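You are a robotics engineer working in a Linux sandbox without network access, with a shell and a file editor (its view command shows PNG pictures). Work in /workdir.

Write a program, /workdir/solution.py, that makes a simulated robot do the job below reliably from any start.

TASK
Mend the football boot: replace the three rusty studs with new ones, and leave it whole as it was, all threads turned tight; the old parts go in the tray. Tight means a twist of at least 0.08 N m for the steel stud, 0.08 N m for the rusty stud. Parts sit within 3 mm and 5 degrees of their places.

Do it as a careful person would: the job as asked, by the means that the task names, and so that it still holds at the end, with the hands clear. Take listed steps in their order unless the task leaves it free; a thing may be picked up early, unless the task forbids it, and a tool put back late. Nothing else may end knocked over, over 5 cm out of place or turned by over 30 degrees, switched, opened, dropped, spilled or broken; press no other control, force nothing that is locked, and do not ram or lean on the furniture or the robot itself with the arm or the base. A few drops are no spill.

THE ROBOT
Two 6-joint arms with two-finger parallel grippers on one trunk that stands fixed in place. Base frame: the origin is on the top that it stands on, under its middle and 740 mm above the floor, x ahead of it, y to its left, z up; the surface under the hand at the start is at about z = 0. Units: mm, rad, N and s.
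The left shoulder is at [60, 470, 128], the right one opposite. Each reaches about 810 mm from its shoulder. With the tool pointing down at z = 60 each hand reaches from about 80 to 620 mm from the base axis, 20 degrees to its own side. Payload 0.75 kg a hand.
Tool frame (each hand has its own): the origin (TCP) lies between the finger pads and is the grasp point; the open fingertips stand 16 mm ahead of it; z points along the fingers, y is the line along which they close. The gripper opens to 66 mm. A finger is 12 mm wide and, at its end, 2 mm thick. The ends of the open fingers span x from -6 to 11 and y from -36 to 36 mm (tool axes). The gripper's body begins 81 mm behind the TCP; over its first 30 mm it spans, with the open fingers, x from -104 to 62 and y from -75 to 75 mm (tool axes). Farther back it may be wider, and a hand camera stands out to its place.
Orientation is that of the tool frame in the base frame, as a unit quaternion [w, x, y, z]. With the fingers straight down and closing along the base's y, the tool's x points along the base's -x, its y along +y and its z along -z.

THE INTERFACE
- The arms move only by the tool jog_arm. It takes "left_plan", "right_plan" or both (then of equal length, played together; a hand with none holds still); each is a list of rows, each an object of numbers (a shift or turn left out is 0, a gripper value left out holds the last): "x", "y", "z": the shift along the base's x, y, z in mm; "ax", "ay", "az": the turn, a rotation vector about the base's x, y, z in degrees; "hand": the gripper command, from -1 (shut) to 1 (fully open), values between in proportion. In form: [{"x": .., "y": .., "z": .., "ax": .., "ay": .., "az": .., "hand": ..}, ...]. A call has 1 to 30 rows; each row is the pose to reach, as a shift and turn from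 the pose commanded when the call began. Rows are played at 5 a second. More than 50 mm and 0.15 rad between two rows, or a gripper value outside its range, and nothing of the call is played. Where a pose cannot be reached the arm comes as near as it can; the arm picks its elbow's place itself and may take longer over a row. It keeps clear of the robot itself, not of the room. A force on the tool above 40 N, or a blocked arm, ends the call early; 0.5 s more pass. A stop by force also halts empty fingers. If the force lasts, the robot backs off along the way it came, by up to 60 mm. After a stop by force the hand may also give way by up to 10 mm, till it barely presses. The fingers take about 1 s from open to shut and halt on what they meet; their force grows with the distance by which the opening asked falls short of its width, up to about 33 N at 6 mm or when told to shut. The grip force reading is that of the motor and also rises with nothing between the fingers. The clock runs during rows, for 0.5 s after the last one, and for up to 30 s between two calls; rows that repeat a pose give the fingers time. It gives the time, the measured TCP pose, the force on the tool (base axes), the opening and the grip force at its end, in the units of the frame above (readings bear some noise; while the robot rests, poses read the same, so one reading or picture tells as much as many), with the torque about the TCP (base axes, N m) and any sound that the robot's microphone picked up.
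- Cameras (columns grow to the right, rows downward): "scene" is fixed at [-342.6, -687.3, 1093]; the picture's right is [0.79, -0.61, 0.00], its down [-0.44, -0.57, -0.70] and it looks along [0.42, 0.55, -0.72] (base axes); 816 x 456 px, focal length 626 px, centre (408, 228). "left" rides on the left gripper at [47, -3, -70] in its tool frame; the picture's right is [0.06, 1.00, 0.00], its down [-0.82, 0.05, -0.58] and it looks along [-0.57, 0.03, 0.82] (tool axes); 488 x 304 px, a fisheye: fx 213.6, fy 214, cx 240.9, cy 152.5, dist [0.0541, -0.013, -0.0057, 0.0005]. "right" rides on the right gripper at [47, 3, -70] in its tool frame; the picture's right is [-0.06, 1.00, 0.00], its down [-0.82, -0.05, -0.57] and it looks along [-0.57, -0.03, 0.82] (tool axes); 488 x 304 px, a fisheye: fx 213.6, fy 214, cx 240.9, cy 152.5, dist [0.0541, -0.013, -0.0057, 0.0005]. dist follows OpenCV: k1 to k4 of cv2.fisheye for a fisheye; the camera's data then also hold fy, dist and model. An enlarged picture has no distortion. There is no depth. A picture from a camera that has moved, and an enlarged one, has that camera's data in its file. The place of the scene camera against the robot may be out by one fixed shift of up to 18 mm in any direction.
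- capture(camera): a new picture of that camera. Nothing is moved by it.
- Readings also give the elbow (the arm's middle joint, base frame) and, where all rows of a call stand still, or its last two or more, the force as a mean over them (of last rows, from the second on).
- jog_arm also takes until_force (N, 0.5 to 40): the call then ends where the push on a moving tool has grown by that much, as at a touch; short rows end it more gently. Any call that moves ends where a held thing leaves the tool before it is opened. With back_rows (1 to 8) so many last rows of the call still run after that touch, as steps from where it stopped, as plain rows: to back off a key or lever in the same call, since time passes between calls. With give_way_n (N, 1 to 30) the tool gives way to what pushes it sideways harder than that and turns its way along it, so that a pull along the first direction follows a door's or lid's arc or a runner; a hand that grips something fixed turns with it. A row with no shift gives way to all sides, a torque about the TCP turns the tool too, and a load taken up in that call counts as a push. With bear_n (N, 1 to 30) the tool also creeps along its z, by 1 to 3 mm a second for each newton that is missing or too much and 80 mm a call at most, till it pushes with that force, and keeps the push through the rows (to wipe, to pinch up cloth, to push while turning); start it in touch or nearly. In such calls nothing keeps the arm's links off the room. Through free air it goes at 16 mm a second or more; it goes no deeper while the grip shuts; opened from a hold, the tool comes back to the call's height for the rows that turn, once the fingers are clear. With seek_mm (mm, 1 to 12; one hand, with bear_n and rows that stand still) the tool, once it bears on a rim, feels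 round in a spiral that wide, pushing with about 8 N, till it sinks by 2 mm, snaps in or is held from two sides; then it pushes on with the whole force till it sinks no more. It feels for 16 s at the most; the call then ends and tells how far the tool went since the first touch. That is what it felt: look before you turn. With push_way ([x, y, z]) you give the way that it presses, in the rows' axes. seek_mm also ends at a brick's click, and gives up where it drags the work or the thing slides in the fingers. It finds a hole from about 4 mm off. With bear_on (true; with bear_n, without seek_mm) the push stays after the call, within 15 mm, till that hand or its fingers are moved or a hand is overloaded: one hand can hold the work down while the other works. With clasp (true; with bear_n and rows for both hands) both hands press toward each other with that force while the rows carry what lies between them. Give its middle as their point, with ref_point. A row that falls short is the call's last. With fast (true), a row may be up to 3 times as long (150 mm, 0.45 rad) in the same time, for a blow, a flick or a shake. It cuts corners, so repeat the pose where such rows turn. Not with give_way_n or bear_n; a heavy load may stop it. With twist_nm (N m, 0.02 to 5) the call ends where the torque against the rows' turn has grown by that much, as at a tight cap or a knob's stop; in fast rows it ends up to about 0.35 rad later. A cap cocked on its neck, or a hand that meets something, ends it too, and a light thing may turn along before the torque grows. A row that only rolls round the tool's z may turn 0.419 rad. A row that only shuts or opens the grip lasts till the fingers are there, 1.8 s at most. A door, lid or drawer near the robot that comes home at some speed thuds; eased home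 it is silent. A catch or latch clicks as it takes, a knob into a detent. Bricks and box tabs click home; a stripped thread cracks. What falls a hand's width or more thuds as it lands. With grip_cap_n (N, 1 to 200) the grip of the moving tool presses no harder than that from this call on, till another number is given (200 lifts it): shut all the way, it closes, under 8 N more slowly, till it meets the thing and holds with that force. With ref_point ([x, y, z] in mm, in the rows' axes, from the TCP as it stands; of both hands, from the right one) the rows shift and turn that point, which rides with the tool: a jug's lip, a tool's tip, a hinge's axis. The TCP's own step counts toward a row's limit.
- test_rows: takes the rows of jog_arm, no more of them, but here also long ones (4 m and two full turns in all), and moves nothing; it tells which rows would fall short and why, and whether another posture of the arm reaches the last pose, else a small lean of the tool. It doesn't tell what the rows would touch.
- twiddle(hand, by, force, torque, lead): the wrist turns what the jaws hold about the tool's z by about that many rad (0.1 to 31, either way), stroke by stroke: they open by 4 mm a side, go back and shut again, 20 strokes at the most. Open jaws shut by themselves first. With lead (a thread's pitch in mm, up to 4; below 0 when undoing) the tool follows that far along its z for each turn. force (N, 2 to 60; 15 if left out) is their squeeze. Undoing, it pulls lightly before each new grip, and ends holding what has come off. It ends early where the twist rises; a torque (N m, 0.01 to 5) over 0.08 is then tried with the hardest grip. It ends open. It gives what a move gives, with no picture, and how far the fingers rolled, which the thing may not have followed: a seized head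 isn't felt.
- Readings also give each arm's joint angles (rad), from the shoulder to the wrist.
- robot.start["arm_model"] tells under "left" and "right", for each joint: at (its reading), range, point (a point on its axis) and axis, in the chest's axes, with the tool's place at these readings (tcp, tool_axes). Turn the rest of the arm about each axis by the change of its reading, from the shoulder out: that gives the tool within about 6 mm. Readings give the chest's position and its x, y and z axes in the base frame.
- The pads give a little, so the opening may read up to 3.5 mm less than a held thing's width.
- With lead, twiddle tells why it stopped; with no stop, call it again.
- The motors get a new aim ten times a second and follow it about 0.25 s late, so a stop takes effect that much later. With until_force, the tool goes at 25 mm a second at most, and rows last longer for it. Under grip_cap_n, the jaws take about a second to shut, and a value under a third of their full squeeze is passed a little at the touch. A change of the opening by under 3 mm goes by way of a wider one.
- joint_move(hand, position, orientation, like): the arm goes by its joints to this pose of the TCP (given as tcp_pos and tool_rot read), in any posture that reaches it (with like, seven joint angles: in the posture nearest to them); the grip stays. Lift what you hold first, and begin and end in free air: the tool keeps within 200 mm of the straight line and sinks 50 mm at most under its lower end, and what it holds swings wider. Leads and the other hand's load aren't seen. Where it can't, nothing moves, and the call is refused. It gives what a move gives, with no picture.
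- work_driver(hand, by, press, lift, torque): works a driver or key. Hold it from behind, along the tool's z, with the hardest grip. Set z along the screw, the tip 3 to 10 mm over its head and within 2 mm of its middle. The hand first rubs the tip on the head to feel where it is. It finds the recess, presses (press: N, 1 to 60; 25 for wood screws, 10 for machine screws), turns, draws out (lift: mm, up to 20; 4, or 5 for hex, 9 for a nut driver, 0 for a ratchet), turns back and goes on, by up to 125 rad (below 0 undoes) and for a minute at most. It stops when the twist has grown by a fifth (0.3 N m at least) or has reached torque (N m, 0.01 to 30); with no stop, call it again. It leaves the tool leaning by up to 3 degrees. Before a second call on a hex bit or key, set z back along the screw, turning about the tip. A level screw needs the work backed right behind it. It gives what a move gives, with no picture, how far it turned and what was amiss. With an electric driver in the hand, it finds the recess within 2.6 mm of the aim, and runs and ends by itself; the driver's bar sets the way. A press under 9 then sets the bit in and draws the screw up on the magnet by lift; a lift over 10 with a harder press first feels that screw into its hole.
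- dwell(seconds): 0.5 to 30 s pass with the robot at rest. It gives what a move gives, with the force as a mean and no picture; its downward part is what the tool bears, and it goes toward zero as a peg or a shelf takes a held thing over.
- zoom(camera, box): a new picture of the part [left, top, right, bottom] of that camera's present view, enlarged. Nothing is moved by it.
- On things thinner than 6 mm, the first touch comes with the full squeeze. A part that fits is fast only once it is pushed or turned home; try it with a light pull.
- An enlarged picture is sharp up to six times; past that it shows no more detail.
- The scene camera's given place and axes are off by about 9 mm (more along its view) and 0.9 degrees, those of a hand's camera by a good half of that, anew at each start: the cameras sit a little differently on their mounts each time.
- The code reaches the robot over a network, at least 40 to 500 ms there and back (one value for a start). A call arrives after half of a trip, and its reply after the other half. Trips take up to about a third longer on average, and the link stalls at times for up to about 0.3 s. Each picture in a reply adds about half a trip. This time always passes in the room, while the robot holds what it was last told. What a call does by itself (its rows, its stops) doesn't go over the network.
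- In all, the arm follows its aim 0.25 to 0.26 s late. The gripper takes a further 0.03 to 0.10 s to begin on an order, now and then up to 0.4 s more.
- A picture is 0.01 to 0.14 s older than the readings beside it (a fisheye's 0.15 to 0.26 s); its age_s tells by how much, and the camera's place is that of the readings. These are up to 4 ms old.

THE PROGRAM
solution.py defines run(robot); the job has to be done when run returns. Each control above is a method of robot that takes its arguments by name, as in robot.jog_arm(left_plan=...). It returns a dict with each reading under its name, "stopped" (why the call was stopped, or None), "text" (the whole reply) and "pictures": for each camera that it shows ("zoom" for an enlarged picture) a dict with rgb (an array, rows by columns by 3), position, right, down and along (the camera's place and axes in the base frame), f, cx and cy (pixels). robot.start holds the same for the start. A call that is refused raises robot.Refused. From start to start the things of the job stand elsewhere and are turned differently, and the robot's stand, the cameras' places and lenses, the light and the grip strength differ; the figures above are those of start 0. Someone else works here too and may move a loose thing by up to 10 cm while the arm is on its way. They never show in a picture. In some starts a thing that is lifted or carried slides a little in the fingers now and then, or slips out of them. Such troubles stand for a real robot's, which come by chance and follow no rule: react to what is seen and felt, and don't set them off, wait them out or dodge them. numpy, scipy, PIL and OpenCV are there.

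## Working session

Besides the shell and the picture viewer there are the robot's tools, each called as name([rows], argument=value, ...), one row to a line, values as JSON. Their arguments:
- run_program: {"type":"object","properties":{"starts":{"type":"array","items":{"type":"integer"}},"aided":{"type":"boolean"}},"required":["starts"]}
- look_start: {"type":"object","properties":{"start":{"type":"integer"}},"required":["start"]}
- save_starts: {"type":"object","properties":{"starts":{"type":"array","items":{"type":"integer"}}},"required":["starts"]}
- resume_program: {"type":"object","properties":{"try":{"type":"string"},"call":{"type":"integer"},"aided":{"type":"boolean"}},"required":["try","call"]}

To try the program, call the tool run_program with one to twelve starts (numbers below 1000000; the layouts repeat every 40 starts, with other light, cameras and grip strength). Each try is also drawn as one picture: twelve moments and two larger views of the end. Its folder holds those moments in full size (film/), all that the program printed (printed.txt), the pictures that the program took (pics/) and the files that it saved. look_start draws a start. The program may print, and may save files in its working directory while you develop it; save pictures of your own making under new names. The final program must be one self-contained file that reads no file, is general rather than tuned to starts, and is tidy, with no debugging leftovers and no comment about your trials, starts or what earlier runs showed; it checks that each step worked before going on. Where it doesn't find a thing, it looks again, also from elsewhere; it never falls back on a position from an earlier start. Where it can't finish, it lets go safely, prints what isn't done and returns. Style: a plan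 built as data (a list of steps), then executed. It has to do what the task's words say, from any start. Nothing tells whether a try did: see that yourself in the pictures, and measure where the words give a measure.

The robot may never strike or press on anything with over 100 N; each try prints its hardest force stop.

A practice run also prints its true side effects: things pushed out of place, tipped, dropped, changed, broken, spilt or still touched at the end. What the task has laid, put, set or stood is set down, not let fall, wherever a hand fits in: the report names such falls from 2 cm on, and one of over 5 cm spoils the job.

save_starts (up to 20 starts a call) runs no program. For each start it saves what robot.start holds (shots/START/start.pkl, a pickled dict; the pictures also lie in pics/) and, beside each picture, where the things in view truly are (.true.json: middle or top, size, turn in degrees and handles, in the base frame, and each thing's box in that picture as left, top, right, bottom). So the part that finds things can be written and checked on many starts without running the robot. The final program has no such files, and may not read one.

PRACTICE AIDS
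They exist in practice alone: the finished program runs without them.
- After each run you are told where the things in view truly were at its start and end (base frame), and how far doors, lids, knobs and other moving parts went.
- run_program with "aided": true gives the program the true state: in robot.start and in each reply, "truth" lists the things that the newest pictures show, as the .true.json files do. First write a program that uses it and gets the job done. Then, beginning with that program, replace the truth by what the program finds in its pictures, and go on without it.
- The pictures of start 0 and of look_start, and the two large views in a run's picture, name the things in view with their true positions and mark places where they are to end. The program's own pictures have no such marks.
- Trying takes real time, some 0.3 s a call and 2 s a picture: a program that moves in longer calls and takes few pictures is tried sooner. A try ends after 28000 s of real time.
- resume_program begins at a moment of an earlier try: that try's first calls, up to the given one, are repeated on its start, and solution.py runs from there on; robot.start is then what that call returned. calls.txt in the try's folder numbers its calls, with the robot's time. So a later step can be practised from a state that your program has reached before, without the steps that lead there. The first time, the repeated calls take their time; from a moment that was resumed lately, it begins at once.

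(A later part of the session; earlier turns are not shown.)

```bash
cd /workdir && cat build.py x_dbg.py x_5.py
```

```text
import glob,sys
lib=''.join(open(f).read() for f in sorted(glob.glob('/workdir/k_*.py')))
open('/workdir/core.py','w').write(lib)
if len(sys.argv)>1: open('/workdir/solution.py','w').write(lib+''.join(open(f).read() for f in sys.argv[1:] if f!='final'))

import pickle,os,time,traceback
np.set_printoptions(precision=1,suppress=True,linewidth=220)
_log=open('log.txt','w');_print=print;_n=[0];_shots=[]
def P(*a): _print(*a,file=_log,flush=True)
class Spy:
    def __init__(s,robot): s._r=robot;s.start=robot.start;s.Refused=robot.Refused;s.n=0;s.truth=[];s.time=0
    def __getattr__(s,k):
        f=getattr(s._r,k)
        def g(**kw):
            r=f(**kw);s.n+=1;s.truth=r.get('truth',s.truth);s.time=r.get('time',s.time)
            ex=[l for l in r['text'].split('\n') if l and not l.startswith(('left','right','chest','time','truth','stops so far'))]
            ex=[e[:150] for e in ex if e!=r.get('stopped')];st=r.get('stopped') or ''
            if k!='zoom' and (ex or st and 'as was asked' not in st and 'amount asked' not in st): P('   !',s.n,k,st[:170],ex)
            return r
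        return g
def near_truth(arm,p,r=45):
    return [(t['name'][0],t['centre'],t['yaw'],t['tilt']) for t in arm.robot.truth if 'stud' in t['name'] and norm(np.array(t['centre'])-p)<r]
def keep(kind,im):
    _n[0]+=1;os.makedirs('d',exist_ok=True);cv2.imwrite('d/%03d_%s.jpg'%(_n[0],kind),im,[1,92]);return _n[0]
def dots(im,shot,frame,edges,k):
    for pts,_,_ in edges:
        for p in shot.pixels(apply(frame,pts)):
            if shot.sees(p): cv2.circle(im,(int(p[0]*k),int(p[1]*k)),0,(0,255,255) if k==1 else (0,0,255),-1)
def DBG(kind,arm,*a):
    head='%d t%.0f %s %s'%(arm.robot.n,arm.robot.time,arm.name[0],kind)
    if kind=='fix':
        shot,seen,share,cov,tight,room=a;f=inv(seen@arm.mount);im=shot.rgb[...,::-1].copy()
        dots(im,shot,f,boot_outline(shot,f,tight,room.bare_sockets() if room.studs else ()),1);n=keep(kind,im)
        P(head,'#%d'%n,'%.2f'%share,pose_gap(arm.tool,room.boot@seen),np.sqrt(np.diag(cov)).round(2).tolist())
        _shots.append((n,kind,slim(shot),dict(seen=seen,tool=arm.tool,mount=arm.mount,boot=room.boot,hold=arm.hold,tight=tight,bare=room.bare_sockets(),truth=arm.robot.truth)))
    elif kind in('stud','held'):
        shot,sure,frame=a;f=inv(shot.camera)@frame;im=shot.rgb[...,::-1].copy();dots(im,shot,f,stud_outline(shot,f),1);n=keep(kind,im);m=apply(frame,[0,0,13]);h=inv(arm.tool)@frame
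        P(head,'#%d'%n,'%.2f'%sure,m,'tilt %.1f'%angle(frame[:3,2],UP),*(['band',apply(h,[0,0,10.5]),'slant %.1f side %.1f'%(slant_of(h),np.degrees(h[1,2]))] if kind=='held' else []),near_truth(arm,m,25))
        _shots.append((n,kind,slim(shot),dict(frame=frame,tool=arm.tool,mount=arm.mount,hold=arm.hold,truth=arm.robot.truth)))
    elif kind=='at':
        tag,tool=a;T=arm.tool;p=pose(place=[0,0,TIP])
        P(head,tag,pose_gap(tool@p,T@p)[:3],'q7 %.2f w %.1f'%(arm.joints[5],arm.opening),'F',arm.force,'Mz %.2f'%(arm.moment@T[:3,2]),near_truth(arm,apply(T,[0,0,TIP]),30))
    elif kind=='wide':
        shot,room=a;n=keep(kind,shot.rgb[...,::-1]);P(head,'#%d'%n);_shots.append((n,kind,slim(shot),dict(tray=room.tray,boot=room.boot,truth=arm.robot.truth,hold=arm.hold)))
    elif kind=='step':
        b,verb,args=a;P('=====',head,stepname((verb,*args)))
        if b.room.surveyed: save(b,'s%d'%arm.robot.n)
    elif kind=='rolled':
        if abs(a[1])>.09 or abs(arm.joints[5])<2.7: DBG('at',arm,'rolled',a[0])
    elif kind=='plan': P(head,'; '.join(stepname(x) for x in a[0]))
    else: P(head,*a)
def stepname(st): return ' '.join((a.name[0] if isinstance(a,Arm) else str(a.middle.round()) if isinstance(a,Stud) else 'T%s'%a[:3,2].round(1) if np.ndim(a)==2 else str(a)) for a in st)
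def slim(shot):
    d=dict(shot.__dict__);d['rgb']=cv2.imencode('.png',shot.rgb)[1];d['hidden']=cv2.imencode('.png',shot.hidden)[1];return d
def dump(): pickle.dump(_shots,open('shots.pkl','wb'))
def save(b,tag):
    st=dict(b.__dict__);keepers=[(a,a.robot) for a in b.arms]
    for a in b.arms: a.robot=None
    open(tag+'.pkl','wb').write(pickle.dumps(_plain(st)))
    for a,r in keepers: a.robot=r
def _plain(o,memo=None):
    memo={} if memo is None else memo
    if id(o) in memo: return memo[id(o)]
    if type(o).__name__ in('Arm','Room','Stud','Shot','Kinematics'):
        d=memo[id(o)]={'__c':type(o).__name__};d.update({k:_plain(v,memo) for k,v in o.__dict__.items()});return d
    if isinstance(o,dict): return {k:_plain(v,memo) for k,v in o.items()}
    if isinstance(o,(list,tuple)): return type(o)(_plain(v,memo) for v in o)
    return o
def _rich(o,memo):
    if id(o) in memo: return memo[id(o)]
    if isinstance(o,dict) and '__c' in o:
        c=globals()[o['__c']];x=memo[id(o)]=c.__new__(c);x.__dict__.update({k:_rich(v,memo) for k,v in o.items() if k!='__c'});return x
    if isinstance(o,dict): return {k:_rich(v,memo) for k,v in o.items()}
    if isinstance(o,(list,tuple)): return type(o)(_rich(v,memo) for v in o)
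    return o
def load(cls,robot,f):
    b=cls.__new__(cls);b.__dict__.update(_rich(pickle.load(open(f,'rb')),{}))
    for a in b.arms:
        a.robot=robot
        if robot is not None: a.note(robot.start);a.take_aim()
    return b
def run(robot):
    robot=Spy(robot);b=None
    try:
        b=Job(robot);b.work()
        for a in b.out: b.park(a)
    except Exception: P(traceback.format_exc());_print('CRASH')
    dump()
```

```bash
cd /workdir && cat k_10_geometry.py k_20_vision.py
```

```text
"""Mend the football boot: swap its rusty studs for new ones and put the old ones in the tray."""
import copy
import itertools

import cv2
import numpy as np
from scipy.cluster.vq import kmeans
from scipy.interpolate import CubicSpline
from scipy.optimize import least_squares
from scipy.sparse.csgraph import shortest_path
from scipy.spatial.transform import Rotation

# ---------------------------------------------------------------------------------------------
# Geometry. Lengths are in mm. A pose is a 4 x 4 matrix.
# ---------------------------------------------------------------------------------------------

UP = np.array([0.0, 0.0, 1.0])
POINTING_DOWN = np.diag([-1.0, 1.0, -1.0])


def unit(v):
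    v = np.asarray(v, float)
    return v / np.maximum(np.linalg.norm(v, axis=-1, keepdims=True), 1e-12)


def norm(v):
    return np.linalg.norm(v, axis=-1)


def turn(degrees):
    """The rotation matrix of a rotation vector in degrees."""
    return Rotation.from_rotvec(np.radians(degrees)).as_matrix()


def turn_of(matrix):
    return np.degrees(Rotation.from_matrix(matrix).as_rotvec())


def angle(a, b):
    return np.degrees(np.arccos(np.clip(np.sum(unit(a) * unit(b), axis=-1), -1, 1)))


def axes_along(way):
    """Axes whose z points this way and whose y is level."""
    z = unit(way)
    y = unit(np.cross(UP, z) + [0, 1e-9, 0])
    return np.stack([np.cross(y, z), y, z], axis=-1)


def tilting(a, b):
    """The least rotation that turns the direction a to b."""
    return turn(unit(np.cross(a, b)) * angle(a, b))


def on_table(x, y, yaw):
    return pose(turn([0, 0, yaw]), [x, y, 0])


def yaw_of(frame):
    return np.degrees(np.arctan2(frame[1, 0], frame[0, 0]))


def pose(rotation=np.eye(3), place=(0, 0, 0)):
    rotation, place = np.asarray(rotation, float), np.asarray(place, float)
    result = np.zeros(np.broadcast_shapes(rotation.shape[:-2], place.shape[:-1]) + (4, 4))
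    result[..., :3, :3], result[..., :3, 3], result[..., 3, 3] = rotation, place, 1
    return result


def small_pose(x):
    """A pose from a shift and a rotation vector in degrees."""
    return pose(turn(x[3:6]), x[:3])


def pose_gap(a, b):
    """The shift and the turn (degrees) that take pose a to pose b."""
    return np.concatenate([b[..., :3, 3] - a[..., :3, 3],
                           turn_of(b[..., :3, :3] @ np.swapaxes(a[..., :3, :3], -1, -2))], axis=-1)


def moved_by(frame, gap):
    return pose(turn(gap[..., 3:]) @ frame[:3, :3], frame[:3, 3] + gap[..., :3])


def shifted(frame, shift):
    result = frame.copy()
    result[..., :3, 3] += shift
    return result


def apply(frame, points):
    return np.asarray(points, float) @ np.swapaxes(frame[..., :3, :3], -1, -2) + (
        frame[:3, 3] if frame.ndim == 2 else frame[..., None, :3, 3])


inv = np.linalg.inv


def about(axis, radians):
    """Rotation matrices about the x, y or z axis (0, 1, 2)."""
    c, s = np.cos(radians), np.sin(radians)
    i, j = (axis + 1) % 3, (axis + 2) % 3
    result = np.zeros(np.shape(radians) + (3, 3))
    result[..., axis, axis], result[..., i, i], result[..., j, j] = 1, c, c
    result[..., j, i], result[..., i, j] = s, -s
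    return result


class Kinematics:
    """A six-joint arm with a spherical wrist, measured off robot.start["arm_model"]."""

    JOINTS = [0, 1, 3, 4, 5, 6]
    TOOL = np.array([[0.0, 0, 1], [0, 1, 0], [-1, 0, 0]])

    def __init__(self, model, chest):
        point = np.array(model["point"])
        self.limits = np.array(model["range"])[self.JOINTS]
        self.sign = np.sign(model["axis"][0][2])
        self.shoulder = point[1] + chest
        upper = point[3] - point[1]
        self.upper, self.fore = norm(upper), norm(point[5] - point[3])
        self.hand = norm(np.array(model["tcp"]) - point[5])
        outward = about(2, self.sign * model["at"][0])[:, 0]
        self.lean = np.arctan2(upper @ outward, upper[2]) - model["at"][1]

    def links(self, q):
        """The elbow's and wrist's places, the forearm's axes and the tool's pose."""
        q = np.moveaxis(np.asarray(q, float), -1, 0)
        base = about(2, self.sign * q[0])
        elbow = self.shoulder + self.upper * (base @ about(1, q[1] + self.lean))[..., 2]
        fore = base @ about(1, q[1] + q[2] - np.pi / 2) @ about(0, self.sign * q[3])
        wrist = elbow + self.fore * fore[..., 0]
        tool = fore @ about(1, q[4]) @ about(0, self.sign * q[5]) @ self.TOOL
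        return elbow, wrist, fore, pose(tool, wrist + self.hand * tool[..., 2])

    def forward(self, q):
        return self.links(q)[3]

    def inverse(self, tool):
        """Joint angles with the elbow up and the wrist bent down; nan where out of reach."""
        reach = tool[..., :3, 3] - self.hand * tool[..., :3, 2] - self.shoulder
        heading, distance = np.arctan2(reach[..., 1], reach[..., 0]), norm(reach)
        with np.errstate(invalid="ignore"):
            inner = np.arccos((distance ** 2 + self.upper ** 2 - self.fore ** 2) / (2 * distance * self.upper))
            bend = np.arccos((distance ** 2 - self.upper ** 2 - self.fore ** 2) / (2 * self.fore * self.upper))
        q1 = np.arccos(reach[..., 2] / distance) - inner - self.lean
        q2 = bend + self.lean
        fore = about(2, heading) @ about(1, q1 + q2 - np.pi / 2)
        m = np.swapaxes(fore, -1, -2) @ tool[..., :3, :3] @ self.TOOL.T
        return np.stack([self.sign * heading, q1, q2, self.sign * np.arctan2(m[..., 1, 0], -m[..., 2, 0]),
                         np.arccos(np.clip(m[..., 0, 0], -1, 1)),
                         self.sign * np.arctan2(m[..., 0, 1], m[..., 0, 2])], axis=-1)

    def slack(self, q):
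        """How far (rad) the joints are from their ends, from a straight elbow and a straight wrist."""
        low, high = self.limits.T.copy()
        low[2], low[4] = self.lean + 0.15, 0.25
        return np.nan_to_num(np.minimum(q - low, high - q).min(axis=-1), nan=-1.0)


# ---------------------------------------------------------------------------------------------
# Pictures, and fitting the outlines of known shapes to them.
# ---------------------------------------------------------------------------------------------

TIP = 16.0                  # the fingertips' distance ahead of the TCP
FULL_OPENING = 66.0
FINGER_TIP = (-1.8, 8.0)     # a fingertip's extent along the tool's x

# A stud along its axis, from the end of its shank: (radius, height) of the rims of its head.
STUD_RIMS = np.array([[9.0, 6.0], [9.5, 6.8], [9.5, 15.0], [5.6, 24.5], [4.0, 26.0]])
SHANK_RADIUS, SHANK_LENGTH, STUD_RADIUS = 2.5, 6.0, 9.5
STUD_BAND, STUD_MIDDLE, STUD_LENGTH = 10.5, 13.0, 26.0     # the band is the middle of its knurl

# The boot, upside down on its stand. Its frame lies on the table under the sole's middle, y to the heel.
SOLE_RIM = np.array([
    [7.5, -143.8], [23.0, -139.5], [39.1, -126.3], [49.3, -105.6], [50.2, -80.0], [47.9, -50.1],
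    [40.6, -23.0], [33.4, 2.1], [32.1, 27.5], [35.9, 59.9], [38.0, 90.0], [34.7, 109.4], [22.6, 125.4],
    [0.0, 133.6], [-22.1, 125.6], [-34.8, 109.5], [-38.9, 85.0], [-40.1, 55.0], [-41.4, 20.0],
    [-45.8, -15.2], [-48.5, -50.0], [-43.4, -87.1], [-33.9, -111.8], [-14.8, -133.7]])
SOLE_THICKNESS = ((-140, -100, -60, -17, 25, 68, 110), (4.4, 6.0, 6.7, 8.8, 9.3, 9.7, 11.9))     # at these y
SOCKETS = np.array([[-22.0, -95.0], [27.1, -95.0], [-26.9, -40.0], [28.1, -40.0], [-21.1, 95.0], [21.1, 95.0]])
SOLE_TOP, SOCKET_TOP = 150.0, 157.0
SINK_RADIUS, HOLE_RADIUS, THREAD_LENGTH = 4.25, 2.8, 5.0     # a socket's hole is countersunk
STRAP = (-26.0, 9.2, 24.7, 151.9)      # its free end's x, its two edges' y, its height


class Shot:
    """A picture. For a hand's camera it also holds the arm's joints and the grip's opening."""

    def __init__(self, picture, joints=None, opening=None):
        self.rgb, self.joints, self.opening = picture["rgb"], joints, opening
        self.focal = np.array([picture["f"], picture.get("fy", picture["f"])], float)
        self.centre = np.array([picture["cx"], picture["cy"]], float)
        self.fisheye = picture.get("dist")
        self.size = np.array(self.rgb.shape[1::-1])
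        axes = np.array([picture["right"], picture["down"], picture["along"]]).T
        self.camera = pose(Rotation.from_matrix(axes).as_matrix(), picture["position"])
        self.hidden = np.zeros(self.rgb.shape[:2], np.uint8)

    def pixels(self, points):
        """Where points in the camera's frame show."""
        if self.fisheye is None:
            return self.centre + self.focal * points[..., :2] / np.maximum(points[..., 2:], 1e-3)
        theta = np.arctan2(norm(points[..., :2]), points[..., 2])
        bent = theta * np.polyval(np.r_[self.fisheye[::-1], 1], theta ** 2)
        return self.centre + self.focal * unit(points[..., :2]) * bent[..., None]

    def project(self, points):
        return self.pixels(apply(inv(self.camera), points))

    def rays(self, pixels):
        flat = (np.asarray(pixels, float) - self.centre) / self.focal
        return unit(np.concatenate([flat, np.ones(flat.shape[:-1] + (1,))], axis=-1)) @ self.camera[:3, :3].T

    def on_level(self, pixels, height):
        rays = self.rays(pixels)
        return self.camera[:3, 3] + rays * (height - self.camera[2, 3]) / np.minimum(rays[..., 2:], -1e-3)

    def sees(self, pixels, border=1):
        inside = np.all((pixels >= border) & (pixels < self.size - border), axis=-1)
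        at = np.clip(pixels, 0, self.size - 1).astype(int)
        return inside & (self.hidden[at[..., 1], at[..., 0]] == 0)

    def hide(self, points, grow=3):
        """Marks the convex body with these corners (camera's frame) as blocking the view."""
        points = points[points[:, 2] > 2]
        if len(points) > 2:
            hull = cv2.convexHull(np.clip(self.pixels(points), -20000, 20000).astype(np.int32))
            cv2.fillConvexPoly(self.hidden, hull, 1)
            cv2.polylines(self.hidden, [hull], True, 1, 2 * grow)

    def hide_things(self, bodies):
        for corners in bodies:
            self.hide(apply(inv(self.camera), corners))

    def colours(self, pixels, blur=0.7):
        image = cv2.GaussianBlur(self.rgb.astype(np.float32), (0, 0), blur)
        flat = (pixels.reshape(len(pixels), -1, 2) - 0.5).astype(np.float32)
        taken = cv2.remap(image, flat[..., 0], flat[..., 1], cv2.INTER_LINEAR, borderMode=cv2.BORDER_REPLICATE)
        return taken.reshape(pixels.shape[:-1] + (3,))


def normals_of(shot, frame, points, tangents, outward):
    """The picture's unit normals of an outline, turned to the side that `outward` shows on."""
    at = shot.pixels(apply(frame, points))
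    along = unit(shot.pixels(apply(frame, points + 0.1 * tangents)) - at)
    normals = np.c_[along[:, 1], -along[:, 0]]
    side = np.sum(normals * (shot.pixels(apply(frame, points + 0.1 * outward)) - at), axis=1)
    return normals * np.where(side < 0, -1, 1)[:, None]


def rings(rims, count=40):
    a = np.linspace(0, 2 * np.pi, count, endpoint=False)
    return np.vstack([np.c_[r * np.cos(a), r * np.sin(a), np.full(count, z)] for r, z in rims])


def hull_outline(shot, frame, corners, spacing=1.2):
    """Points on the outline of a convex body, with their outward normals in the picture."""
    at = shot.pixels(apply(frame, corners))
    first = cv2.convexHull(at.astype(np.float32), returnPoints=False)[:, 0]
    second = np.roll(first, -1)
    length = np.r_[0, np.cumsum(norm(at[second] - at[first]))]
    count = int(np.sum(norm(corners[second] - corners[first])) / spacing)
    where = (np.arange(count) + 0.5) / count * length[-1]
    edge = np.searchsorted(length, where) - 1
    part = ((where - length[edge]) / np.diff(length)[edge])[:, None]
    along = unit(at[second] - at[first])[edge]
    return corners[first][edge] * (1 - part) + corners[second][edge] * part, np.c_[along[:, 1], -along[:, 0]]


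def log_step(colours):
    """The change of log colour across each place of the profiles, from inside to outside."""
    logs = np.log(colours + 12)
    return logs[:, 4:] - logs[:, :-4]


def lighter_outside(colours):
    return log_step(colours).mean(axis=2) / 0.12


def whiter_inside(colours):
    return -log_step(colours.min(axis=2)) / 0.12


def contrast(step):
    grey = step.mean(axis=2, keepdims=True)
    return np.hypot(grey[..., 0] / 0.10, norm(step - grey) / 0.045)


def any_edge(colours):
    return contrast(log_step(colours))


def fit_outline(shot, outline, frame_of, x, spread, reaches, prior=None, within=1.0):
    """Fits the parameters x of a shape's pose frame_of(x), given in the camera's frame, to the picture.

    outline(frame) lists the shape's edges as (points, picture normals, edge measure). `spread` is how far
    x may be from `prior`; `reaches` are the search distances in pixels, round by round.
    Returns x, the share of the visible outline that lies `within` so many pixels of edges, and the covariance of x.
    """
    x, spread = np.array(x, float), np.asarray(spread, float)
    prior = x.copy() if prior is None else np.asarray(prior, float)
    share, information = 0.0, np.diag(spread ** -2)
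    for reach in reaches:
        frame = frame_of(x)
        step = max(0.5, reach / 16)
        offsets = np.arange(-np.ceil(reach / step) - 2, np.ceil(reach / step) + 3) * step
        found = []
        for points, normals, measure in outline(frame):
            at = shot.pixels(apply(frame, points))
            keep = shot.sees(at, 3)
            if keep.any():
                profile = at[keep, None] + normals[keep, None] * offsets[:, None]
                strength = measure(shot.colours(profile, max(0.7, step))) * shot.sees(profile[:, 2:-2])
                found.append((points[keep], normals[keep], at[keep], strength))
        if sum(len(f[0]) for f in found) < 12:
            return x, 0.0, np.diag(spread ** 2)
        points, normals, at, strength = (np.concatenate(f) for f in zip(*found))
        left, middle, right = strength[:, :-2], strength[:, 1:-1], strength[:, 2:]
        peak = (middle > left) & (middle >= right) & (middle > 0.45)
        bend = np.where(peak, left - 2 * middle + right, -1)
        edge = offsets[3:-3] + step * peak * 0.5 * (left - right) / bend
        weight = peak * np.minimum(middle, 3.0) ** 2

        def moved(y):
            return np.sum((shot.pixels(apply(frame_of(y), points)) - at) * normals, axis=1)

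        slope = np.array([(moved(x + 0.01 * e) / 0.01) for e in np.eye(len(x))]).T
        change = np.zeros(len(x))
        for width in reach * np.array([0.7, 0.5, 0.35, 0.25, 0.2, 0.2]) + 0.4:
            miss = edge - (slope @ change)[:, None]
            near = weight * np.exp(-0.5 * (miss / width) ** 2)
            total = near.sum(axis=1) + 1e-9
            target = np.sum(near * edge, axis=1) / total
            trust = total / (total + 0.7) / (2.5 * width) ** 2
            information = slope.T @ (slope * trust[:, None]) + np.diag(spread ** -2)
            change = np.linalg.solve(information, slope.T @ (trust * target) + (prior - x) / spread ** 2)
        x = x + change
        share = np.mean(np.any(peak & (np.abs(miss) < within), axis=1))
    return x, share, inv(information)


def finger_outline(shot, frame):
    """The straight edges of both fingertips."""
    (low, high), edges = FINGER_TIP, []
    for side in (-1, 1):
        for start, way, outward, count in (((high, 0, TIP), (low - high, 0, 0), (0, 0, 1), 8),
                                           ((low, 0, TIP), (-6.8, 0, -40), (-1, 0, 0), 16),
                                           ((high, 1.4, TIP), (4.9, 10.7, -25), (0, 1, 0.4), 16)):
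            flip = np.array([1, side, 1])
            points = (np.add(start, np.outer(np.linspace(0.1, 0.9, count), way)) + [0, shot.opening / 2, 0]) * flip
            normals = normals_of(shot, frame, points, unit(way) * flip, np.multiply(outward, flip))
            edges.append((points, normals, lighter_outside))
    return edges


def finger_corners(opening):
    """The corners of convex pieces that cover the two fingers, in the tool's frame."""
    sections = ((TIP, *FINGER_TIP, 1.4), (-30, -9.6, 19.6, 21), (-42, -11.7, 33, 24), (-62, -16, 33, 24))
    for side in (-1, 1):
        for pair in zip(sections, sections[1:]):
            yield np.array([[x, side * (opening / 2 + y), z] for z, low, high, thick in pair
                            for x in (low, high) for y in (0, thick)])


def sole_curves(count=150):
    """The sole's upper and lower rims with their tangents; the toe curls down a little."""
    closed = np.vstack([SOLE_RIM, SOLE_RIM[:1]])
    knots = np.r_[0, np.cumsum(norm(np.diff(closed, axis=0)))]
    spline = CubicSpline(knots, closed, bc_type="periodic")
    along = np.linspace(0, knots[-1], count, endpoint=False)
    rim, tangents = spline(along), np.c_[unit(spline(along, 1)), np.zeros(count)]
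    curl = -2.3 * np.clip((-95 - rim[:, 1]) / 48, 0, 1) ** 2 - 0.95 * np.clip((-35 - rim[:, 1]) / 60, 0, 2)
    upper, outward = np.c_[rim, 148.6 + curl], np.cross(tangents, UP)
    thickness = np.interp(rim[:, 1], *SOLE_THICKNESS)
    return upper, upper - thickness[:, None] * UP - 0.8 * outward, tangents, outward


SOLE_UPPER, SOLE_LOWER, SOLE_TANGENT, SOLE_OUTWARD = sole_curves()
STUD_HEAD = rings(STUD_RIMS)
STUD_SHANK = rings([[SHANK_RADIUS, 0], [SHANK_RADIUS, SHANK_LENGTH]], 16)
STUD_BODY = np.vstack([STUD_HEAD, STUD_SHANK])


def seat(socket):
    """The end of the shank of a stud that is screwed home, in the boot's frame."""
    return np.r_[SOCKETS[socket], SOCKET_TOP - SHANK_LENGTH]


def depth_inside(shot, frame, body, points):
    """By how many pixels these points lie inside the outline of a convex body."""
    hull = cv2.convexHull(shot.pixels(apply(frame, body)).astype(np.float32))
    return np.array([cv2.pointPolygonTest(hull, tuple(at), True) for at in shot.pixels(apply(frame, points))])


def stud_outline(shot, frame, spacing=1.0, with_shank=True):
    """The edges of a stud: around its head, around the head's ends and along its shank, as far as they show."""
    eye = inv(frame)[:3, 3]
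    edges = [(*hull_outline(shot, frame, STUD_HEAD, 1.2 * spacing), any_edge)]
    for rim, facing, step in ((STUD_RIMS[-1], 1, 0.8), (STUD_RIMS[0], -1, 1.5)):
        if facing * unit(eye - rim[1] * UP)[2] > 0.15:
            points, normals = hull_outline(shot, frame, rings([rim]), step * spacing)
            inner = depth_inside(shot, frame, STUD_HEAD, points) > 2
            edges.append((points[inner], normals[inner], any_edge))
    if with_shank:
        points, normals = hull_outline(shot, frame, STUD_SHANK, 0.8 * spacing)
        clear = (eye[2] < SHANK_LENGTH) | (depth_inside(shot, frame, STUD_HEAD, points) < -2)
        shown = clear & (points[:, 2] < SHANK_LENGTH - 0.5)
        edges.append((points[shown], normals[shown], any_edge))
    return edges


def boot_outline(shot, frame, tight, bare):
    """The edges of the sole, of the strap on it, of the sockets that are bare and of the studs that are tight."""
    normals = normals_of(shot, frame, SOLE_UPPER, SOLE_TANGENT, SOLE_OUTWARD)
    lower = np.sum((shot.pixels(apply(frame, SOLE_LOWER)) - shot.pixels(apply(frame, SOLE_UPPER))) * normals, 1) > 0
    edges = [(np.where(lower[:, None], SOLE_LOWER, SOLE_UPPER), normals, whiter_inside)]
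    end, near, far, height = STRAP
    eye = inv(frame)[:3, 3]
    for start, way, outward, count in (((end, near), (54, 0), (0, -1, 0), 14), ((end, far), (54, 0), (0, 1, 0), 14),
                                       ((end, near), (0, far - near), (-1, 0, 0), 5)):
        points = np.c_[np.add(start, np.outer(np.linspace(0.08, 0.92, count), way)), np.full(count, height)]
        points[:, 2] -= 1.6 * ((eye - points) @ outward > 0)
        edges.append((points, normals_of(shot, frame, points, unit(np.r_[way, 0]), np.array(outward)), lighter_outside))
    for socket in bare:
        sink, hole = (rings([[radius, SHANK_LENGTH + radius - SINK_RADIUS]]) + seat(socket) for radius in (SINK_RADIUS, HOLE_RADIUS))
        points, normals = hull_outline(shot, frame, hole, 0.6)
        shown = depth_inside(shot, frame, sink, points) > 0.5
        edges += [(*hull_outline(shot, frame, sink, 0.9), any_edge), (points[shown], normals[shown], lighter_outside)]
    for socket in set(range(len(SOCKETS))) - set(bare):
        clear = [depth_inside(shot, frame, STUD_HEAD + seat(socket), edge[0]) < -4 for edge in edges]
        edges = [(points[keep], normals[keep], measure) for (points, normals, measure), keep in zip(edges, clear)]
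    for socket in tight:
        edges += [(points + seat(socket), normals, measure) for points, normals, measure
                  in stud_outline(shot, frame @ pose(place=seat(socket)), 2.0, False)]
    return edges
```

```bash
cd /workdir && cat k_30_arm.py
```

```text
# ---------------------------------------------------------------------------------------------
# One arm: its readings, what they are off by, its camera and its moves.
# ---------------------------------------------------------------------------------------------

class Trouble(Exception):
    """A step did not work out."""


class NoWay(Trouble):
    """There is no free way to where an arm was to go."""


class Arm:
    # What the readings may be off by: six joints (degrees), the hand on the wrist and the arm's foot (mm, degrees).
    ERROR_SPREAD = np.array([1.0, 0.7, 0.7, 3.0, 3.0, 3.0, 0.4, 0.4, 0.5, 0.3, 0.3, 0.3, 2.0, 2.0, 3.0])

    def __init__(self, robot, name):
        self.robot, self.name = robot, name
        start = robot.start
        self.chain = Kinematics(start["arm_model"][name], np.array(start["chest position"]))
        self.error = np.zeros(len(self.ERROR_SPREAD))
        self.fixes = []
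        self.stud = self.hold = self.table_tint = self.aim = self.stopped = None
        self.parked = self.chain.inverse(pose(POINTING_DOWN, [290, self.chain.shoulder[1], 320]))
        self.note(start)
        self.lens = Shot(start["pictures"][name])
        self.mount = inv(self.read) @ self.lens.camera
        self.given_mount = self.mount.copy()

    def note(self, reply):
        w, x, y, z = reply[self.name + "_tool_rot"]
        self.read = pose(Rotation.from_quat([x, y, z, w]).as_matrix(), reply[self.name + "_tcp_pos"])
        self.joints = np.array(reply[self.name + "_joint angles"])[Kinematics.JOINTS]
        self.opening = reply[self.name + "_width"]
        self.force = np.array(reply[self.name + "_wrist_force"])
        self.moment = np.array(reply[self.name + "_moment"])
        return reply

    def links(self, joints, error=None):
        """Where the elbow, the wrist and the tool truly are when the joints are read so."""
        error = self.error if error is None else error
        elbow, wrist, _, tool = self.chain.links(joints + np.radians(error[:6]))
        return elbow + error[12:], wrist + error[12:], shifted(tool @ small_pose(error[6:12]), error[12:])

    def truly(self, read, error=None):
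        """Where the tool truly is when its pose is read so."""
        return self.links(self.chain.inverse(read), error)[2]

    def joints_for(self, tool):
        """How the joints read when the tool truly is there."""
        joints = self.chain.inverse(shifted(tool, -self.error[12:]) @ inv(small_pose(self.error[6:12])))
        return joints - np.radians(self.error[:6])

    def as_read(self, tool):
        return self.chain.forward(self.joints_for(tool))

    @property
    def tool(self):
        return self.truly(self.read)

    def misfit(self, error, boot):
        """How badly these errors of the readings explain where the camera was seen to be against the boot."""
        read, seen, covariance = (np.array(column) for column in zip(*self.fixes))
        age = np.where(np.arange(len(read)) == len(read) - 1, 0.3, 1.0)
        covariance = covariance + np.diag([0.7] * 3 + [0.3] * 3) ** 2 * age[:, None, None] ** 2
        gap = pose_gap(self.truly(read, error) @ self.mount, boot @ seen)
        return np.r_[np.linalg.solve(np.linalg.cholesky(covariance), gap[..., None]).ravel(), error / self.ERROR_SPREAD]

    # -- looking

    def picture(self, box):
        reply = self.robot.zoom(camera=self.name, box=[float(b) for b in box])
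        shot = Shot(reply["pictures"]["zoom"], self.joints, self.opening)
        shot.read = self.read
        shot.camera = self.tool @ self.mount
        for corners in finger_corners(self.opening):
            shot.hide(apply(inv(self.mount), corners))
        return shot

    def look_at(self, points, border=8):
        """An enlarged picture that just holds these points, as far as the camera's view does."""
        at = self.lens.pixels(apply(inv(self.tool @ self.mount), np.reshape(points, (-1, 3))))
        low, high = at.min(axis=0) - border, at.max(axis=0) + border
        size = self.lens.size
        half = np.minimum(np.maximum((high - low) / 2, 40), [150, size[1] / 2])
        middle = np.clip((low + high) / 2, half, size - half)
        return self.picture(np.r_[middle - half, middle + half])

    def calibrate_camera(self):
        """Finds how the camera sits on the hand, from the open fingers in its picture."""
        shot = self.picture([130, 50, 354, 250])
        shot.hidden[:] = 0

        def frame_of(x):
            return inv(small_pose(x) @ self.given_mount)

        fits = [fit_outline(shot, lambda frame: finger_outline(shot, frame), frame_of, [x, y, 0, 0, 0, 0],
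                            [6, 6, 6, 0.4, 0.4, 0.4], (30, 16, 8, 4, 2, 2), np.zeros(6))
                for x, y in ((0, 0), (4, 3), (-4, 3), (4, -3), (-4, -3))]
        x, share, _ = max(fits, key=lambda fit: fit[1])
        if share > 0.7:
            self.mount = small_pose(x) @ self.given_mount
        return share > 0.7

    # -- moving

    def lead(self, joints, way):
        """How far the joints' commands must lead to hold them against gravity and to move them this way."""
        elbow, wrist, _, tool = self.chain.links(joints)
        outward = about(2, self.chain.sign * joints[0])[:, 0]
        upper, fore, hand = np.diff([self.chain.shoulder, elbow, wrist, tool[:3, 3]], axis=0) @ outward / 100
        sag = [0, 5.0 * upper + 3.6 * fore + 0.5 * hand, 2.4 * fore + 2.2 * hand, 0, 1 + 1.2 * hand, 0]
        friction = [2, max(3, 2.9 * upper + 3.3 * fore), 1 + 2.6 * abs(fore), 3, 4.5, 2]
        return (np.multiply(friction, way) - sag) / 1000

    def take_aim(self):
        """Commands the present pose outright: the arm stops pressing, and its commanded pose is known from here on."""
        self.aim = self.chain.forward(self.joints + self.lead(self.joints, 0))
        x, y, z, w = Rotation.from_matrix(self.aim[:3, :3]).as_quat()
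        try:
            self.note(self.robot.joint_move(hand=self.name, position=self.aim[:3, 3].tolist(), orientation=[w, x, y, z]))
        except self.robot.Refused:
            self.aim = self.read

    def play(self, gaps, opening=None, **options):
        """Plays rows, each a shift and a turn from the pose commanded so far. Tells if all were played."""
        rows = [dict(zip(("x", "y", "z", "ax", "ay", "az"), map(float, gap))) for gap in gaps]
        for row in rows if opening is not None else ():
            row["hand"] = float(np.clip(2 * opening / FULL_OPENING - 1, -1, 1))
        self.stopped = self.note(self.robot.jog_arm(**{self.name + "_plan": rows}, **options))["stopped"]
        if self.stopped is None:
            self.aim = moved_by(self.aim, gaps[-1])
        else:
            self.take_aim()
        return self.stopped is None

    def command(self, aims, step=40.0, **options):
        """Commands these poses one after the other, in rows no longer than `step`."""
        rows = []
        for start, end in zip([self.aim] + list(aims), aims):
            gap = pose_gap(start, end)
            count = int(max(1, np.ceil(norm(gap[:3]) / step), np.ceil(norm(gap[3:]) / 8)))
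            rows += [moved_by(start, gap * k / count) for k in range(1, count + 1)]
        return all(self.play([pose_gap(self.aim, row) for row in rows[first:first + 20]], **options)
                   for first in range(0, len(rows), 20))

    def rows_between(self, first, last):
        tools = self.chain.forward(np.linspace(first, last, 9))
        gaps = pose_gap(tools[:-1], tools[1:])
        return int(8 * max(norm(gaps[:, :3]).max() / 36, norm(gaps[:, 3:]).max() / 7.4)) + 1

    def follow(self, path, **options):
        """Takes the joints through these angles."""
        if np.isnan(path).any():
            raise Trouble(f"the {self.name} arm does not reach that far")
        ways = np.clip(np.diff([self.joints] + list(path), axis=0) / 0.0015, -1, 1)
        return self.command([self.chain.forward(q + self.lead(q, way)) for q, way in zip(path, ways)], **options)

    def slide(self, tool, step=20.0, **options):
        """Goes straight to a pose."""
        start = self.tool
        gap = pose_gap(start, tool)
        count = int(max(1, np.ceil(norm(gap[:3]) / step), np.ceil(norm(gap[3:]) / 6)))
        return self.follow(self.joints_for(moved_by(start, np.linspace(0, gap, count + 1)[1:])), **options)

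    def jog(self, shift, step=30.0, **options):
        return self.command([shifted(self.aim, shift)], step, **options)

    def grip(self, opening, **options):
        return self.play(np.zeros((1, 6)), opening, **options)

    def roll(self, radians, step=0.4, **options):
        """Turns the last joint alone."""
        count = int(np.ceil(abs(radians) / step))
        whole = np.r_[0, 0, 0, self.aim[:3, 2] * np.degrees(radians)]
        return self.play([whole * k / count for k in range(1, count + 1)], **options)

    def settle(self, tool, within=1.0, rounds=8, point=(0, 0, TIP)):
        """Brings a point of the tool to its place in this pose, with as few of the heavy joints as will do."""
        goal = self.as_read(tool) @ pose(place=point)
        weight = np.array([1, 1, 1, 0.6, 0.6, 0.6])

        def miss(joints):
            return pose_gap(self.chain.forward(joints) @ pose(place=point), goal) * weight

        push = np.zeros(6)
        for _ in range(rounds):
            joints = self.chain.inverse(self.read)
            gap = miss(joints)
            if norm(gap) < within:
                return True
            slope = np.array([(gap - miss(joints + 1e-4 * e)) / 1e-4 for e in np.eye(6)]).T
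            for free in ([3, 4, 5], [2, 3, 4, 5], [0, 2, 3, 4, 5], [0, 1, 2, 3, 4, 5]):
                change = np.zeros(6)
                change[free] = np.linalg.lstsq(slope[:, free], gap, rcond=None)[0]
                if norm(gap - slope @ change) < 0.6 * within:
                    break
            way = np.clip(change / 0.0015, -1, 1)
            push *= np.sign(push) == np.sign(change)
            if not self.command([self.chain.forward(joints + change + push + self.lead(joints, way))]):
                return False
            stuck = (self.chain.inverse(self.read) - joints) * way < 0.3 * np.abs(change)
            push = np.clip(push + stuck * 0.0025 * way, -0.008, 0.008)
        return norm(miss(self.chain.inverse(self.read))) < within

    def ease_in(self, tool):
        """Takes the open fingers to a pose among things; they stop at what they touch."""
        def miss():
            return norm(apply(self.tool, TIP * UP) - apply(tool, TIP * UP))

        for _ in range(3):
            if self.slide(tool, 5, until_force=12):
                break
        if miss() < 6:
            self.settle(tool)
        DBG('at', self, 'eased in', tool)
        if miss() > 3:
            raise Trouble("the fingers do not get to the stud")
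```

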